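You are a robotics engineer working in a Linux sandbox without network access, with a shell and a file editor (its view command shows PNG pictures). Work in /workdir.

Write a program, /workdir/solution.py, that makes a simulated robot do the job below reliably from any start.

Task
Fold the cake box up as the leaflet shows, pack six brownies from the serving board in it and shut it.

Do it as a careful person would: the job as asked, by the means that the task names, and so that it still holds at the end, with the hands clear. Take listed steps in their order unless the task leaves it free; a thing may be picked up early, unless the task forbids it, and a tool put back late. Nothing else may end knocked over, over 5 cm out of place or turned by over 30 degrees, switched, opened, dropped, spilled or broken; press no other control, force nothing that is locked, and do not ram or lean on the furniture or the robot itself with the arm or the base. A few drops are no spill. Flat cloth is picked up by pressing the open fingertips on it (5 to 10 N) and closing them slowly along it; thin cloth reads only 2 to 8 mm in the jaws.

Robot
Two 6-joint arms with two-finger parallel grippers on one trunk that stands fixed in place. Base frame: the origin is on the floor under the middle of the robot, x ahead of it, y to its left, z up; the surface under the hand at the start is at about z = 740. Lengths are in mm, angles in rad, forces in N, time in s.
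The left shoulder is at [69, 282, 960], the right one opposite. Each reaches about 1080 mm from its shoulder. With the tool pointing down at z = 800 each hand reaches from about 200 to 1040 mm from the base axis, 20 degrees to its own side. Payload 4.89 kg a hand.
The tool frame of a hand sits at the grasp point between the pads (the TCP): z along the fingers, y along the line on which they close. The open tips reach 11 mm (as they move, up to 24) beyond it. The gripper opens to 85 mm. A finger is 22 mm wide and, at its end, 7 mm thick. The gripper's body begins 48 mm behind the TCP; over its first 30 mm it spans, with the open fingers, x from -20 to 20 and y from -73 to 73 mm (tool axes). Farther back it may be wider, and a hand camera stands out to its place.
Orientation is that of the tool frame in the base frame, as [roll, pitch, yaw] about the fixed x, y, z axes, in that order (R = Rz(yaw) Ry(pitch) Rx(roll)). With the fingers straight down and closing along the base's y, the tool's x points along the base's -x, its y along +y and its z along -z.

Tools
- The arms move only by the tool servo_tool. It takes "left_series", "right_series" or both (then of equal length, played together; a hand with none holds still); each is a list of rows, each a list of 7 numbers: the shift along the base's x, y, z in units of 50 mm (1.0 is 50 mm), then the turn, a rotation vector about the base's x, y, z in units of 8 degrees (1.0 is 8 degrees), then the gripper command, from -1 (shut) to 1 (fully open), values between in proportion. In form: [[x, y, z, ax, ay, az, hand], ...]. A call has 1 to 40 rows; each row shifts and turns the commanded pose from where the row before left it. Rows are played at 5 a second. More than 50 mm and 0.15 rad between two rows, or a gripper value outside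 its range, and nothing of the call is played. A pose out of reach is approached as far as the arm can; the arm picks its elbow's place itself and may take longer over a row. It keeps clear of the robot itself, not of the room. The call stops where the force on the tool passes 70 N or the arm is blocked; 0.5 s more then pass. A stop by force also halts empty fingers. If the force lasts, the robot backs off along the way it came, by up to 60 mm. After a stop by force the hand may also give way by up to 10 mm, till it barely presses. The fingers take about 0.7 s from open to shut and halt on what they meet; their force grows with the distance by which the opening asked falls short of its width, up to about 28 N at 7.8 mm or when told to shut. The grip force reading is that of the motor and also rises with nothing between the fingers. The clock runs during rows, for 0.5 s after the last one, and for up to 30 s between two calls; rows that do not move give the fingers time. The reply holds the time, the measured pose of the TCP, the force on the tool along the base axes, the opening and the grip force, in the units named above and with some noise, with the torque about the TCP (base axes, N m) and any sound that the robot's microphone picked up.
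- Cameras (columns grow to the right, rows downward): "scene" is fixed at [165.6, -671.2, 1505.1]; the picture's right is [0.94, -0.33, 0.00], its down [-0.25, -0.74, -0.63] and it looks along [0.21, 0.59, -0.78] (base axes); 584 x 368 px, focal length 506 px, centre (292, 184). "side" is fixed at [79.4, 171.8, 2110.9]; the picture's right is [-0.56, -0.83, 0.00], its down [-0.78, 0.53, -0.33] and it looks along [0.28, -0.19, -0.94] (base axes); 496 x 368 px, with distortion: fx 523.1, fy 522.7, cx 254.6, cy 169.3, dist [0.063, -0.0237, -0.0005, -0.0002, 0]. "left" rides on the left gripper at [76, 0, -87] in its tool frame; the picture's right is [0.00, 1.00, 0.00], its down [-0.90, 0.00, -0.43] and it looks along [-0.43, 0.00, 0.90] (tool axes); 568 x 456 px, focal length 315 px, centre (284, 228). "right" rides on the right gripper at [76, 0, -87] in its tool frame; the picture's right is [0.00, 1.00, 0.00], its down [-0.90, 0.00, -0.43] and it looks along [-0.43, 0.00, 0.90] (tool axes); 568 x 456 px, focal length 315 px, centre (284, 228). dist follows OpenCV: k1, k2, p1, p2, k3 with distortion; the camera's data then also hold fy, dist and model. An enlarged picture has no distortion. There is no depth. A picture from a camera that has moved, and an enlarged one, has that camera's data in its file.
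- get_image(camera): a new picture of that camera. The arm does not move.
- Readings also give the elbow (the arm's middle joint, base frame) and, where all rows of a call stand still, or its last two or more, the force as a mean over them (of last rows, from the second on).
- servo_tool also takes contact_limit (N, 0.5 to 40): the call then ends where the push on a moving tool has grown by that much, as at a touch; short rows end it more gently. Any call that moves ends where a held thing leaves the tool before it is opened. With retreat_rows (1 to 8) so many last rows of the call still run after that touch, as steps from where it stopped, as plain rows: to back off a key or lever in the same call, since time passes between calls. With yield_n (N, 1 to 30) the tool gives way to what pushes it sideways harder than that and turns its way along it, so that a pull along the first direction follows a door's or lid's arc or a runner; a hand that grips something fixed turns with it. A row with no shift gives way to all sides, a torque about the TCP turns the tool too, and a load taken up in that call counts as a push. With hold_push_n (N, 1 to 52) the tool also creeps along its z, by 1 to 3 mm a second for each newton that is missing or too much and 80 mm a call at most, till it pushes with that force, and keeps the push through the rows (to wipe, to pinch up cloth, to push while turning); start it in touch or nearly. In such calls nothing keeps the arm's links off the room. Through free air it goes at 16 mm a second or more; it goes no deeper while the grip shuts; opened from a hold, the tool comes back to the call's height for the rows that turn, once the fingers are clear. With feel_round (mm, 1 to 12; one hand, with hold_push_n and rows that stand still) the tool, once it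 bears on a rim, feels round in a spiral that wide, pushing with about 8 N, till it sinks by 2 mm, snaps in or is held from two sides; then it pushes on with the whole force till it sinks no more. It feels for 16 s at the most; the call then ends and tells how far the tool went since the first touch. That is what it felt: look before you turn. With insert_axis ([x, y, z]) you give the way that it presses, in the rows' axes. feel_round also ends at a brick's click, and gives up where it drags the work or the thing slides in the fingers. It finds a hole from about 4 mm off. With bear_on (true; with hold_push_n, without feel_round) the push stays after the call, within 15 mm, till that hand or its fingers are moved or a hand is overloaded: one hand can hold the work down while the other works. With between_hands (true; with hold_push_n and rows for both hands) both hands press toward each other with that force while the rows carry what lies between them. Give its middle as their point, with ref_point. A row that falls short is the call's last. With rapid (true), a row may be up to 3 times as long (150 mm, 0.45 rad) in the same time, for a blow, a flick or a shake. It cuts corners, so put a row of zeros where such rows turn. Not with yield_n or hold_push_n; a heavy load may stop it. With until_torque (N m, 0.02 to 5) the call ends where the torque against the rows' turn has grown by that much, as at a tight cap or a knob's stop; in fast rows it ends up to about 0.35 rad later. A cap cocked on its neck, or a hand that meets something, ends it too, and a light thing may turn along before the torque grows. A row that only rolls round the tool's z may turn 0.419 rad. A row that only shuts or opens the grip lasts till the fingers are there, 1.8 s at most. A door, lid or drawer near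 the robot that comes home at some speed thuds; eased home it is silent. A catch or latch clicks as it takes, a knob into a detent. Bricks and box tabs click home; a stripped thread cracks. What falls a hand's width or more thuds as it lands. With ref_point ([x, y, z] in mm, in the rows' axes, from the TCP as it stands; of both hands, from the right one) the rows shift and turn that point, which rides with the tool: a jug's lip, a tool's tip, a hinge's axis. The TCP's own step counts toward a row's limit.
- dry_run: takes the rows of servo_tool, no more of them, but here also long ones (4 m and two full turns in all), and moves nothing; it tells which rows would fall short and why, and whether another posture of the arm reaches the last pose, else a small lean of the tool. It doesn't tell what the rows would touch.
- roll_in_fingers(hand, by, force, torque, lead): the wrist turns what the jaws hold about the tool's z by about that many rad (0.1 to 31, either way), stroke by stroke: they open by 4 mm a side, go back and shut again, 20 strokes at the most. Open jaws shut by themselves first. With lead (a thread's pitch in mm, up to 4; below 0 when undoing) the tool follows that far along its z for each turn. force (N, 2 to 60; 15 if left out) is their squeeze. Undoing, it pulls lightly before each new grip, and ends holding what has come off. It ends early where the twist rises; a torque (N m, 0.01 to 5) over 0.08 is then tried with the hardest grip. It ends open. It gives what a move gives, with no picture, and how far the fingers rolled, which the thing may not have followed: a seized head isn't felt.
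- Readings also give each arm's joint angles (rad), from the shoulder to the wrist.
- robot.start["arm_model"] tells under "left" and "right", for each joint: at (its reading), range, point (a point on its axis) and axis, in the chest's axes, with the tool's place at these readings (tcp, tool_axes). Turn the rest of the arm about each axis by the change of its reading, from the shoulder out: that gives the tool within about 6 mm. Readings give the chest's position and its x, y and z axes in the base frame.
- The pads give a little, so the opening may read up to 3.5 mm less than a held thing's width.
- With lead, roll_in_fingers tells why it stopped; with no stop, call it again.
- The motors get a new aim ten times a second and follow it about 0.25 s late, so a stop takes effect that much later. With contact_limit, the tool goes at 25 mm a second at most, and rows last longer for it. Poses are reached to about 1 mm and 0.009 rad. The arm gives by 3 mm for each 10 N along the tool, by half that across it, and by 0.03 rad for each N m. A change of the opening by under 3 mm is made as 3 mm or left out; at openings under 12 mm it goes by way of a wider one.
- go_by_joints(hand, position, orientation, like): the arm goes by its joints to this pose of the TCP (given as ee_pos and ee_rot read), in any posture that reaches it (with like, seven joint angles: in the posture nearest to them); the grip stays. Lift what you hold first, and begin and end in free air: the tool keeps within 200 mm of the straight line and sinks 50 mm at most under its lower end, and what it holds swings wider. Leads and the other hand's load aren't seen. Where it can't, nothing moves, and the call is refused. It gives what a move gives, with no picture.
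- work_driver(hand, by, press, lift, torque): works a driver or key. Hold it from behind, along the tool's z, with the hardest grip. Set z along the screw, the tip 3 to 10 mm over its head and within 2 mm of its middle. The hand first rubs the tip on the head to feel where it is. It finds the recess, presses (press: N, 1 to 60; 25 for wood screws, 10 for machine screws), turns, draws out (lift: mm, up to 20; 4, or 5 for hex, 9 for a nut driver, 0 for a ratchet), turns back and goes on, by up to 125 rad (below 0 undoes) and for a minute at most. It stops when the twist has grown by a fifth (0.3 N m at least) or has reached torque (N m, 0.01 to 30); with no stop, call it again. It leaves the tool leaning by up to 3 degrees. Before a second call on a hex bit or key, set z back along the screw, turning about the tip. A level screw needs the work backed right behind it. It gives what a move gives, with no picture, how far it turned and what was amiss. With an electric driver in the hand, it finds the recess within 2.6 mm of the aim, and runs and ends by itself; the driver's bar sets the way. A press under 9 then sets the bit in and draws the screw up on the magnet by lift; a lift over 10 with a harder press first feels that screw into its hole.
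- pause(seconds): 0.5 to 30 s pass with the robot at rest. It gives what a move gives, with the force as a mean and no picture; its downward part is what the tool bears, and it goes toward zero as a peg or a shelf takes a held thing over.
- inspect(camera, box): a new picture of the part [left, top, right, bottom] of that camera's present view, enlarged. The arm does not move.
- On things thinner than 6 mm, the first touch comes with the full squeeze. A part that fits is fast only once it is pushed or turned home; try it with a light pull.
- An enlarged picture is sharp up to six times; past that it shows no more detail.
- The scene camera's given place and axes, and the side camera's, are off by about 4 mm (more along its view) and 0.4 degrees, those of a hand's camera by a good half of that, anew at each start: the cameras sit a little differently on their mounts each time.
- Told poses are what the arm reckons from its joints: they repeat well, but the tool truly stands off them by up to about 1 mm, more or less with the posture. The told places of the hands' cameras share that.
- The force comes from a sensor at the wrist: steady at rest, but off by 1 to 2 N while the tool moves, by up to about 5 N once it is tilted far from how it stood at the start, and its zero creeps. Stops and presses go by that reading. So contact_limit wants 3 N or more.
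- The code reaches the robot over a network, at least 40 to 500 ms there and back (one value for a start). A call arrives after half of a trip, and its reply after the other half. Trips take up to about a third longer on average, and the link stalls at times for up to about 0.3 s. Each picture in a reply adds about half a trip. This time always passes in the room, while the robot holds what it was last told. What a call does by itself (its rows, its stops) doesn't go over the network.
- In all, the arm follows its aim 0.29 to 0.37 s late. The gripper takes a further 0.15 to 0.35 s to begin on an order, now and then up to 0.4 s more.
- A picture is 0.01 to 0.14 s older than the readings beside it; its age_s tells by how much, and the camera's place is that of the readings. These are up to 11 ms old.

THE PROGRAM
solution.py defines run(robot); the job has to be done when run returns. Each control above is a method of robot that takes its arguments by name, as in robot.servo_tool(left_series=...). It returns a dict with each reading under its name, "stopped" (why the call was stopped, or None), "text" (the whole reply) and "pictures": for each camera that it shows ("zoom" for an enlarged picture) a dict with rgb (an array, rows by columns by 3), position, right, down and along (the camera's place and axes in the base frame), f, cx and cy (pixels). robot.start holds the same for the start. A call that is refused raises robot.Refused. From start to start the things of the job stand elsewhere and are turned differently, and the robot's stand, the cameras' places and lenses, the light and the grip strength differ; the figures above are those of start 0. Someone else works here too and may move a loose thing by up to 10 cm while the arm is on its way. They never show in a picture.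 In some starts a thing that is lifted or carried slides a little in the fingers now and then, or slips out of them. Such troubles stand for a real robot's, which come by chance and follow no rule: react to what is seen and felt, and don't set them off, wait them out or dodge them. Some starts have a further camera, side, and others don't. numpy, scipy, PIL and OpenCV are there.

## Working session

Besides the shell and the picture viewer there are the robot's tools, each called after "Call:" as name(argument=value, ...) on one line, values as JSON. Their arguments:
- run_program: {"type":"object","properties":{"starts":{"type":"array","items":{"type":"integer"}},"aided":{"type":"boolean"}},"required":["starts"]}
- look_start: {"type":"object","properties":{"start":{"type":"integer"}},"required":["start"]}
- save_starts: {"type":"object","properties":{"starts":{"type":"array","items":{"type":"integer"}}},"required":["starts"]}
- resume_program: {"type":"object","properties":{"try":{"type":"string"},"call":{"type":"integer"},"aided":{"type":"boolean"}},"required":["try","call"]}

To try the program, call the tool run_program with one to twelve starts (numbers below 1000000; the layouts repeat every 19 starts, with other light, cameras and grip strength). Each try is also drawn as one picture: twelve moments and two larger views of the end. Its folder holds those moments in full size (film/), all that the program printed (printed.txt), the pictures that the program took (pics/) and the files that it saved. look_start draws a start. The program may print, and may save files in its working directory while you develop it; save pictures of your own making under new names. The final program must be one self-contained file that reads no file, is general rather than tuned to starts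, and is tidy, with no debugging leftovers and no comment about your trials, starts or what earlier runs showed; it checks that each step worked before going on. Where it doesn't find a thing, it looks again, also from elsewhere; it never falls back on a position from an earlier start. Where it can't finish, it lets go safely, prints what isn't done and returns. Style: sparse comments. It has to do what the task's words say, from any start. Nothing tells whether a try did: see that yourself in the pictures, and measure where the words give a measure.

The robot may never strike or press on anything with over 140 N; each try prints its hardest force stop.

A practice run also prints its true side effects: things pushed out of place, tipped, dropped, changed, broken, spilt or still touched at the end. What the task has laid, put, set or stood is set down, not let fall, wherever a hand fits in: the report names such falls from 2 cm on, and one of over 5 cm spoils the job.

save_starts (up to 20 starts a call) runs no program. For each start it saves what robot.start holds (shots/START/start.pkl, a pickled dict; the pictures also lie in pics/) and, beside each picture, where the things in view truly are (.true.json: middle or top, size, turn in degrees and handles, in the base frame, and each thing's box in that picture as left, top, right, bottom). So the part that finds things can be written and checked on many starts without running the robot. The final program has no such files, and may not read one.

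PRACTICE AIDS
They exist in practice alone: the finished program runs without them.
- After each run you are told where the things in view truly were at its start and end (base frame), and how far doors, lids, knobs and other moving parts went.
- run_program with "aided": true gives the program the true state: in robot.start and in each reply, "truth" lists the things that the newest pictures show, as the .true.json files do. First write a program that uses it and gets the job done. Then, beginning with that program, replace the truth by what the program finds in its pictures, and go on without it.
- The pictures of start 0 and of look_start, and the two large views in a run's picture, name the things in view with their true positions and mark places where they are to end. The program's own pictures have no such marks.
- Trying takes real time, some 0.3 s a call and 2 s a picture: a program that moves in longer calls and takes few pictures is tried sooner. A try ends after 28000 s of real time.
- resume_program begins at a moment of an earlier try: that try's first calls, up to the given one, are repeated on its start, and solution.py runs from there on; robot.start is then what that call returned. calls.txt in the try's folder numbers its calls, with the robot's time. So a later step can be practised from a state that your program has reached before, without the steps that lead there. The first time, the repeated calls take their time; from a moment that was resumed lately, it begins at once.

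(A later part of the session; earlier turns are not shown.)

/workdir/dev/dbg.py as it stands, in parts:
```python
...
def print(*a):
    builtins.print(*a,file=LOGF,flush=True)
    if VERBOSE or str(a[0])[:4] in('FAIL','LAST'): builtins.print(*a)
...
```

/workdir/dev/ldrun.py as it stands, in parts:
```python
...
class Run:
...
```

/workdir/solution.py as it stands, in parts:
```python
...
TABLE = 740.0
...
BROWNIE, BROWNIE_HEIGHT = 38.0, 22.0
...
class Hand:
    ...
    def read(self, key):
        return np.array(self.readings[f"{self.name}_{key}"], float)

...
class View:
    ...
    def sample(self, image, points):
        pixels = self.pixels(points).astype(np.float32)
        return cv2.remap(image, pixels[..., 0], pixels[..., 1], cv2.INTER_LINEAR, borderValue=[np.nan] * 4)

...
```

Call:
run_program(starts=[210,214,207,215])

```text
start 210: the program ran to its end; ended at 983 s after 418 calls; force stops 0; side effects: none; picture: runs/149_start210/film.png
truly, at the start (base frame, mm): cake box middle [567.0, 21.0, 742.0], turned -50.0 degrees; brownie middle [810.0, 8.0, 759.0], turned -135.0 degrees; cake box inside top [569.0, 22.0, 743.0], turned -50.0 degrees; brownie middle [623.0, -212.0, 759.0], turned -129.0 degrees; brownie middle [854.0, 64.0, 759.0], turned -128.0 degrees; brownie middle [713.0, -99.0, 759.0], turned -126.0 degrees; brownie middle [765.0, -49.0, 759.0], turned -130.0 degrees; brownie middle [668.0, -156.0, 759.0], turned -133.0 degrees; cake box left back ear middle [584.0, 166.0, 742.0], turned to 0.0 degrees (shut 90.0, open 0.0); cake box left lid wing middle [670.0, 225.0, 741.0], turned to 0.0 degrees (shut 90.0, open 0.0); cake box lid middle [727.0, 153.0, 741.0], turned to 0.1 degrees (shut 90.0, open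 0.0); cake box back wall middle [649.0, 89.0, 742.0], turned to -0.1 degrees (shut 90.0, open 0.0); cake box left side middle [503.0, 99.0, 742.0], turned to -0.0 degrees (shut 90.0, open 0.0); cake box right front ear middle [549.0, -125.0, 742.0], turned to -0.0 degrees (shut 90.0, open 0.0); leaflet middle [820.0, -332.0, 873.0], turned -131.0 degrees; cake box lid flap middle [801.0, 215.0, 741.0], turned to 0.0 degrees (shut 90.0, open 0.0)
truly, at the end (base frame, mm): cake box middle [594.0, 53.0, 741.0], turned -42.0 degrees; brownie middle [541.0, 63.0, 754.0], turned -132.0 degrees; cake box inside top [595.0, 54.0, 743.0], turned -42.0 degrees; brownie middle [575.0, 33.0, 754.0], turned -133.0 degrees; brownie middle [608.0, 2.0, 754.0], turned -133.0 degrees; brownie middle [583.0, 108.0, 754.0], turned -133.0 degrees; brownie middle [617.0, 78.0, 754.0], turned -132.0 degrees; brownie middle [651.0, 47.0, 754.0], turned -132.0 degrees; cake box left back ear middle [607.0, 155.0, 761.0], turned to 89.2 degrees (shut 90.0, open 0.0); leaflet middle [820.0, -332.0, 873.0], turned -131.0 degrees; cake box left lid wing middle [541.0, 108.0, 764.0], turned to 92.6 degrees (shut 90.0, open 0.0); cake box left side middle [534.0, 108.0, 761.0], turned to 89.2 degrees (shut 90.0, open 0.0)
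truly, parts that move: cake box left back ear turns from 90 (shut) to 0 (open) degrees: 0 at the start, -32.7 to 155.9 on the way, 89.2 at the end; cake box left lid wing turns from 90 (shut) to 0 (open) degrees: 0 at the start, 0 to 172 on the way, 92.6 at the end; cake box lid turns from 90 (shut) to 0 (open) degrees: 0.1 at the start, -0.6 to 94.1 on the way, 94.1 at the end; cake box back wall turns from 90 (shut) to 0 (open) degrees: -0.1 at the start, -0.4 to 90.6 on the way, 86.8 at the end; cake box left side turns from 90 (shut) to 0 (open) degrees: -0 at the start, -0 to 147.8 on the way, 89.2 at the end; cake box right front ear turns from 90 (shut) to 0 (open) degrees: -0 at the start, -63.7 to 158.7 on the way, 89.5 at the end; cake box lid flap turns from 90 (shut) to 0 (open) degrees: 0 at the start, 0 to 101.1 on the way, 85.2 at the end; cake box right side turns from 90 (shut) to 0 (open) degrees: -0 at the start, -0 to 156.2 on the way, 89.3 at the end
The box is folded, packed with six brownies and shut.

start 214: the program ran to its end; ended at 954 s after 434 calls; force stops 0; side effects: none; picture: runs/149_start214/film.png
truly, at the start (base frame, mm): cake box middle [694.0, 187.0, 741.0], turned 137.0 degrees; brownie middle [669.0, -123.0, 759.0], turned -137.0 degrees; cake box inside top [693.0, 186.0, 743.0], turned 137.0 degrees; brownie middle [821.0, 31.0, 759.0], turned -139.0 degrees; brownie middle [869.0, 84.0, 759.0], turned -132.0 degrees; brownie middle [620.0, -176.0, 759.0], turned -133.0 degrees; brownie middle [717.0, -69.0, 759.0], turned -130.0 degrees; brownie middle [772.0, -22.0, 759.0], turned -134.0 degrees; cake box right front ear middle [692.0, 335.0, 741.0], turned to 0.0 degrees (shut 90.0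, open 0.0); cake box lid flap middle [489.0, -37.0, 741.0], turned to 0.0 degrees (shut 90.0, open 0.0); cake box right side middle [619.0, 256.0, 741.0], turned to 0.0 degrees (shut 90.0, open 0.0); cake box front wall middle [766.0, 266.0, 741.0], turned to -0.0 degrees (shut 90.0, open 0.0); cake box wall top middle [781.0, 283.0, 741.0], turned to 0.0 degrees (shut 90.0, open 0.0); cake box left lid wing middle [620.0, -29.0, 741.0], turned to 0.0 degrees (shut 90.0, open 0.0); cake box inner wall middle [796.0, 299.0, 741.0], turned to 0.0 degrees (shut 90.0, open 0.0); cake box lid middle [554.0, 35.0, 741.0], turned to 0.0 degrees (shut 90.0, open 0.0)
truly, at the end (base frame, mm): cake box middle [646.0, 132.0, 741.0], turned 138.0 degrees; brownie middle [633.0, 185.0, 754.0], turned -132.0 degrees; cake box inside top [645.0, 130.0, 743.0], turned 138.0 degrees; brownie middle [667.0, 155.0, 754.0], turned -132.0 degrees; brownie middle [702.0, 123.0, 754.0], turned -132.0 degrees; brownie middle [593.0, 140.0, 754.0], turned -132.0 degrees; brownie middle [626.0, 109.0, 754.0], turned -132.0 degrees; brownie middle [658.0, 79.0, 754.0], turned 138.0 degrees; cake box right side middle [586.0, 187.0, 761.0], turned to 89.3 degrees (shut 90.0, open 0.0); cake box right front ear middle [660.0, 232.0, 761.0], turned to 89.5 degrees (shut 90.0, open 0.0); cake box right lid wing middle [587.0, 180.0, 764.0], turned to 91.9 degrees (shut 90.0, open 0.0)
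truly, parts that move: cake box right front ear turns from 90 (shut) to 0 (open) degrees: 0 at the start, -33.4 to 158.6 on the way, 89.5 at the end; cake box lid flap turns from 90 (shut) to 0 (open) degrees: 0 at the start, 0 to 105.4 on the way, 85.1 at the end; cake box right side turns from 90 (shut) to 0 (open) degrees: 0 at the start, 0 to 147.9 on the way, 89.3 at the end; cake box front wall turns from 90 (shut) to 0 (open) degrees: -0 at the start, -0.1 to 91 on the way, 89.2 at the end; cake box wall top turns from 90 (shut) to 0 (open) degrees: 0 at the start, 0 to 100.5 on the way, 92.4 at the end; cake box left lid wing turns from 90 (shut) to 0 (open) degrees: 0 at the start, 0 to 172 on the way, 92.2 at the end; cake box inner wall turns from 90 (shut) to 0 (open) degrees: 0 at the start, -2 to 109.8 on the way, 86.6 at the end; cake box lid turns from 90 (shut) to 0 (open) degrees: 0 at the start, -0.7 to 94.3 on the way, 94.3 at the end
The box is folded, packed with six brownies and shut.

start 207: the program ran to its end; ended at 989 s after 408 calls; force stops 0; side effects: none; picture: runs/149_start207/film.png
truly, at the start (base frame, mm): cake box middle [638.0, 193.0, 741.0], turned 146.0 degrees; brownie middle [771.0, 7.0, 759.0], turned -137.0 degrees; cake box inside top [637.0, 192.0, 743.0], turned 146.0 degrees; brownie middle [626.0, -152.0, 759.0], turned -135.0 degrees; brownie middle [818.0, 62.0, 759.0], turned -130.0 degrees; brownie middle [725.0, -48.0, 759.0], turned -132.0 degrees; brownie middle [672.0, -97.0, 759.0], turned -128.0 degrees; brownie middle [579.0, -207.0, 759.0], turned -131.0 degrees; cake box right side middle [554.0, 250.0, 741.0], turned to 0.0 degrees (shut 90.0, open 0.0); cake box right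 back ear middle [495.0, 163.0, 741.0], turned to 0.0 degrees (shut 90.0, open 0.0); cake box back wall middle [578.0, 105.0, 741.0], turned to -0.0 degrees (shut 90.0, open 0.0); cake box right front ear middle [615.0, 339.0, 741.0], turned to 0.0 degrees (shut 90.0, open 0.0); cake box front wall middle [698.0, 281.0, 741.0], turned to -0.0 degrees (shut 90.0, open 0.0); cake box lid flap middle [467.0, -58.0, 741.0], turned to 0.0 degrees (shut 90.0, open 0.0); cake box left side middle [722.0, 136.0, 741.0], turned to 0.0 degrees (shut 90.0, open 0.0); cake box wall top middle [711.0, 300.0, 741.0], turned to 0.0 degrees (shut 90.0, open 0.0)
truly, at the end (base frame, mm): cake box middle [629.0, 142.0, 741.0], turned 140.0 degrees; brownie middle [614.0, 194.0, 754.0], turned -130.0 degrees; cake box inside top [628.0, 140.0, 743.0], turned 140.0 degrees; brownie middle [649.0, 164.0, 754.0], turned -131.0 degrees; brownie middle [684.0, 134.0, 754.0], turned -131.0 degrees; brownie middle [574.0, 148.0, 754.0], turned -131.0 degrees; brownie middle [608.0, 119.0, 754.0], turned -131.0 degrees; brownie middle [645.0, 89.0, 754.0], turned -131.0 degrees; cake box right front ear middle [639.0, 243.0, 761.0], turned to 89.5 degrees (shut 90.0, open 0.0); cake box right side middle [567.0, 195.0, 761.0], turned to 89.1 degrees (shut 90.0, open 0.0); cake box right lid wing middle [568.0, 188.0, 764.0], turned to 92.7 degrees (shut 90.0, open 0.0)
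truly, parts that move: cake box right side turns from 90 (shut) to 0 (open) degrees: 0 at the start, 0 to 148.3 on the way, 89.1 at the end; cake box right back ear turns from 90 (shut) to 0 (open) degrees: 0 at the start, -34.8 to 155.1 on the way, 89.3 at the end; cake box back wall turns from 90 (shut) to 0 (open) degrees: -0 at the start, -0.1 to 90.6 on the way, 86.8 at the end; cake box right front ear turns from 90 (shut) to 0 (open) degrees: 0 at the start, -34.8 to 158.5 on the way, 89.5 at the end; cake box front wall turns from 90 (shut) to 0 (open) degrees: -0 at the start, -0.1 to 91 on the way, 89.2 at the end; cake box lid flap turns from 90 (shut) to 0 (open) degrees: 0 at the start, 0 to 108.8 on the way, 85.3 at the end; cake box left side turns from 90 (shut) to 0 (open) degrees: 0 at the start, 0 to 150.2 on the way, 89.1 at the end; cake box wall top turns from 90 (shut) to 0 (open) degrees: 0 at the start, 0 to 104.4 on the way, 89.7 at the end
The box is folded, packed with six brownies and shut.

start 215: the program ran to its end; ended at 1042 s after 429 calls; force stops 0; side effects: none; picture: runs/149_start215/film.png
truly, at the start (base frame, mm): cake box middle [414.0, 48.0, 741.0], turned 153.0 degrees; brownie middle [651.0, 30.0, 759.0], turned -86.0 degrees; cake box inside top [413.0, 46.0, 743.0], turned 153.0 degrees; brownie middle [644.0, 102.0, 759.0], turned -91.0 degrees; brownie middle [649.0, -42.0, 759.0], turned -82.0 degrees; brownie middle [636.0, 173.0, 759.0], turned -84.0 degrees; brownie middle [656.0, -114.0, 759.0], turned -89.0 degrees; brownie middle [664.0, -186.0, 759.0], turned -85.0 degrees; cake box left back ear middle [457.0, -92.0, 741.0], turned to 0.0 degrees (shut 90.0, open 0.0);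 cake box left lid wing middle [402.0, -181.0, 741.0], turned to 0.0 degrees (shut 90.0, open 0.0); serving board middle [652.0, -6.0, 744.0], turned -87.0 degrees; snowman head middle [653.0, 413.0, 767.0], turned -90.0 degrees; cake box left side middle [505.0, 3.0, 741.0], turned to 0.0 degrees (shut 90.0, open 0.0); leaflet middle [850.0, -49.0, 873.0], turned -92.0 degrees; cake box inner wall middle [482.0, 183.0, 741.0], turned to 0.0 degrees (shut 90.0, open 0.0); snowman body middle [653.0, 463.0, 766.0], turned -90.0 degrees
truly, at the end (base frame, mm): cake box middle [458.0, -6.0, 741.0], turned -175.0 degrees; brownie middle [411.0, 19.0, 754.0], turned -85.0 degrees; cake box inside top [458.0, -7.0, 743.0], turned -175.0 degrees; brownie middle [455.0, 22.0, 754.0], turned -85.0 degrees; brownie middle [502.0, 26.0, 754.0], turned -85.0 degrees; brownie middle [415.0, -43.0, 754.0], turned -85.0 degrees; brownie middle [461.0, -39.0, 754.0], turned -85.0 degrees; brownie middle [507.0, -33.0, 754.0], turned -85.0 degrees; snowman head middle [653.0, 413.0, 767.0], turned -90.0 degrees; wafer roll middle [595.0, 485.0, 762.0], turned 0.0 degrees; snowman body middle [653.0, 463.0, 766.0], turned -90.0 degrees; cake box wall top middle [451.0, 78.0, 780.0], turned to 94.6 degrees (shut 90.0, open 0.0); candy stick middle [653.0, 511.0, 776.0], turned -90.0 degrees; cake box back wall middle [466.0, -93.0, 761.0], turned to 86.8 degrees (shut 90.0, open 0.0); cake box front wall middle [451.0, 81.0, 761.0], turned to 89.3 degrees (shut 90.0, open 0.0); cake box right back ear middle [406.0, -94.0, 761.0], turned to 89.2 degrees (shut 90.0, open 0.0)
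truly, parts that move: cake box left back ear turns from 90 (shut) to 0 (open) degrees: 0 at the start, -38.8 to 156.5 on the way, 89.2 at the end; cake box left lid wing turns from 90 (shut) to 0 (open) degrees: 0 at the start, 0 to 172 on the way, 93.3 at the end; cake box left side turns from 90 (shut) to 0 (open) degrees: 0 at the start, 0 to 149.3 on the way, 89.7 at the end; cake box inner wall turns from 90 (shut) to 0 (open) degrees: 0 at the start, -1.7 to 103.3 on the way, 84.3 at the end; cake box lid turns from 90 (shut) to 0 (open) degrees: 0 at the start, -0.6 to 94 on the way, 94 at the end; cake box back wall turns from 90 (shut) to 0 (open) degrees: -0 at the start, -0.1 to 90.6 on the way, 86.8 at the end; cake box lid flap turns from 90 (shut) to 0 (open) degrees: 0 at the start, 0 to 107.7 on the way, 85.3 at the end; cake box wall top turns from 90 (shut) to 0 (open) degrees: 0 at the start, 0 to 106.7 on the way, 94.6 at the end
The box is folded, packed with six brownies and shut.
```

```bash
cd /workdir; sed -n 255,330p runs/149_start214/calls.txt | cut -c1-170; for s in 210 214 207 215; do grep -c "get_image" runs/149_start$s/calls.txt; done
```

```text
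255 652.2 s pause
256 653.3 s pause
257 654.5 s pause
258 655.6 s pause
259 655.6 s get_image
260 656.9 s servo_tool
261 657.0 s get_image
262 658.7 s servo_tool
263 658.7 s get_image
264 661.2 s servo_tool
265 661.3 s get_image
266 665.4 s servo_tool
267 667.2 s servo_tool
268 668.6 s servo_tool
269 670.9 s servo_tool
270 670.9 s get_image
271 672.9 s servo_tool
272 674.9 s servo_tool
273 676.6 s servo_tool
274 676.6 s get_image
275 677.8 s servo_tool
276 680.4 s servo_tool
277 682.9 s servo_tool
278 684.0 s pause
279 685.2 s pause
280 686.3 s pause
281 687.5 s pause
282 688.6 s pause
283 688.6 s get_image
284 689.9 s servo_tool
285 690.0 s get_image
286 691.7 s servo_tool
287 691.7 s get_image
288 693.6 s servo_tool
289 693.6 s get_image
290 697.7 s servo_tool
291 699.6 s servo_tool
292 701.0 s servo_tool
293 703.1 s servo_tool
294 703.2 s get_image
295 705.2 s servo_tool
296 707.2 s servo_tool
297 708.9 s servo_tool
298 708.9 s get_image
299 710.1 s servo_tool
300 712.7 s servo_tool
301 715.4 s servo_tool
302 716.6 s pause
303 717.7 s pause
304 718.9 s pause
305 720.0 s pause
306 721.1 s pause
307 721.2 s get_image
308 722.5 s servo_tool
309 722.5 s get_image
310 724.4 s servo_tool
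311 724.5 s get_image
312 727.4 s servo_tool
313 727.4 s get_image
314 731.5 s servo_tool
315 733.4 s servo_tool
316 734.8 s servo_tool
317 736.9 s servo_tool
318 736.9 s get_image
319 739.0 s servo_tool
320 741.5 s servo_tool
321 743.1 s servo_tool
322 743.2 s get_image
323 744.3 s servo_tool
324 747.0 s servo_tool
325 749.4 s servo_tool
326 750.6 s pause
327 751.7 s pause
328 752.9 s pause
329 754.0 s pause
330 755.1 s pause
64
67
63
67
```

```bash
cd /workdir && cp solution.py dev/sol_149.py && cat > /tmp/t3.py <<'EOF'
import sys,glob
exec(open('/workdir/dev/ldrun.py').read())
CAM=np.array([76,0,-87.]); 
for d in sys.argv[1:]:
    r=Run(d); print(d); line=[]
    for n,v in r.V.items():
        if n.endswith('scene') or int(n[:3])<250: continue
        p=v.picture; told=np.transpose([p[k] for k in ('right','down','along')])
        C=np.transpose([[0,1,0],[-0.9,0,-0.43],[-0.43,0,0.9]]); C=Rotation.from_matrix(C).as_matrix()
        tool=told@C.T; tcp=p['position']-tool@CAM
        face=[[(BROWNIE/2-1,y,z) for y in range(-8,9,4)] for z in np.arange(12,55,0.5)]
        o=12+0.5*np.cumprod(v.sample(v.dark,tcp+face@tool.T).mean(1)>0.5).sum()
        h=tcp[2]-TABLE
        if h>150: line.append('\n   |')
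        line.append(f'{n[:3]}:h{h:.0f}:{o:.1f}')
    print(' '.join(line))
EOF
python /tmp/t3.py runs/149_start*
```

```text
runs/149_start207

   | 264:h233:12.0 
   | 268:h233:12.0 272:h109:12.0 281:h34:24.5 283:h74:24.0 285:h75:24.0 287:h75:24.0 
   | 293:h233:12.0 297:h109:12.0 306:h34:25.0 308:h74:25.0 310:h74:24.5 312:h74:25.0 
   | 318:h232:12.0 322:h109:12.0 331:h34:24.0 333:h74:24.5 335:h74:24.0 337:h74:24.5 
   | 343:h232:12.0 347:h109:12.0 356:h34:24.0 358:h74:23.5 360:h74:23.0 362:h74:23.0 
   | 368:h233:12.0 372:h109:12.0 381:h34:25.5 383:h74:25.0 385:h74:25.0 387:h74:25.0 
   | 393:h232:12.0 397:h108:12.0 406:h33:22.0 408:h74:21.5 410:h73:21.5 412:h74:21.5 
   | 417:h232:12.0 
   | 425:h233:12.0 450:h87:12.0 
   | 456:h233:12.0 460:h130:12.0
runs/149_start210

   | 276:h232:12.0 
   | 279:h232:12.0 283:h108:12.0 293:h34:25.0 295:h74:25.0 297:h74:25.0 299:h73:25.5 
   | 304:h232:12.0 308:h108:12.0 318:h34:26.5 320:h75:27.0 322:h75:27.5 324:h75:29.0 
   | 329:h233:12.0 333:h109:12.0 343:h35:27.0 345:h75:27.0 347:h75:27.0 349:h75:28.0 
   | 354:h233:12.0 358:h109:12.0 367:h35:26.0 369:h74:26.0 372:h75:26.0 374:h75:27.0 
   | 379:h233:12.0 383:h109:12.0 392:h34:27.0 394:h75:27.0 396:h75:27.0 398:h75:28.0 
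   | 404:h233:12.0 408:h111:12.0 417:h36:24.5 419:h76:23.5 421:h76:24.0 423:h76:24.5 
   | 429:h234:12.0 
   | 436:h235:12.0 461:h88:12.0 
   | 467:h234:12.0 471:h130:12.0
runs/149_start214

   | 263:h233:12.0 
   | 266:h233:12.0 270:h110:12.0 280:h35:26.0 282:h75:25.5 284:h75:25.5 286:h74:25.5 
   | 291:h233:12.0 295:h109:12.0 305:h35:24.5 307:h75:24.5 309:h74:24.5 311:h75:24.5 
   | 316:h233:12.0 320:h109:12.0 330:h35:24.0 332:h75:24.0 334:h75:24.0 336:h74:24.5 
   | 341:h233:12.0 345:h109:12.0 354:h35:24.5 357:h74:24.5 359:h74:24.0 361:h74:24.5 
   | 366:h232:12.0 370:h108:12.0 379:h34:24.0 381:h73:23.5 383:h74:24.5 386:h74:24.0 
   | 391:h232:12.0 395:h108:12.0 
   | 407:h235:12.0 
   | 410:h234:12.0 415:h110:12.0 424:h35:28.0 426:h74:27.5 428:h75:28.0 430:h75:28.5 
   | 435:h235:12.0 
   | 443:h234:12.0 
   | 451:h233:12.0 476:h87:12.0 
   | 483:h234:12.0 486:h130:12.0
runs/149_start215

   | 275:h233:12.0 
   | 279:h232:12.0 283:h109:12.0 292:h34:22.5 294:h74:22.5 296:h74:22.0 298:h74:23.0 
   | 304:h232:12.0 308:h109:12.0 317:h34:24.0 319:h74:24.0 321:h74:23.5 323:h73:24.5 
   | 329:h232:12.0 333:h108:12.0 342:h33:23.0 344:h73:23.5 346:h73:23.5 348:h73:25.0 
   | 354:h232:12.0 358:h108:12.0 367:h33:23.5 369:h73:23.5 371:h73:24.0 373:h73:24.5 
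   | 379:h232:12.0 383:h108:12.0 392:h33:25.0 394:h73:24.5 396:h73:24.5 398:h73:25.0 
   | 404:h231:12.0 408:h108:12.0 
   | 413:h234:12.0 
   | 416:h234:12.0 420:h110:12.0 429:h35:27.5 431:h76:27.0 434:h75:27.5 436:h76:28.5 
   | 441:h233:12.0 
   | 448:h234:12.0 473:h87:12.0 
   | 480:h234:12.0 483:h130:12.0
```

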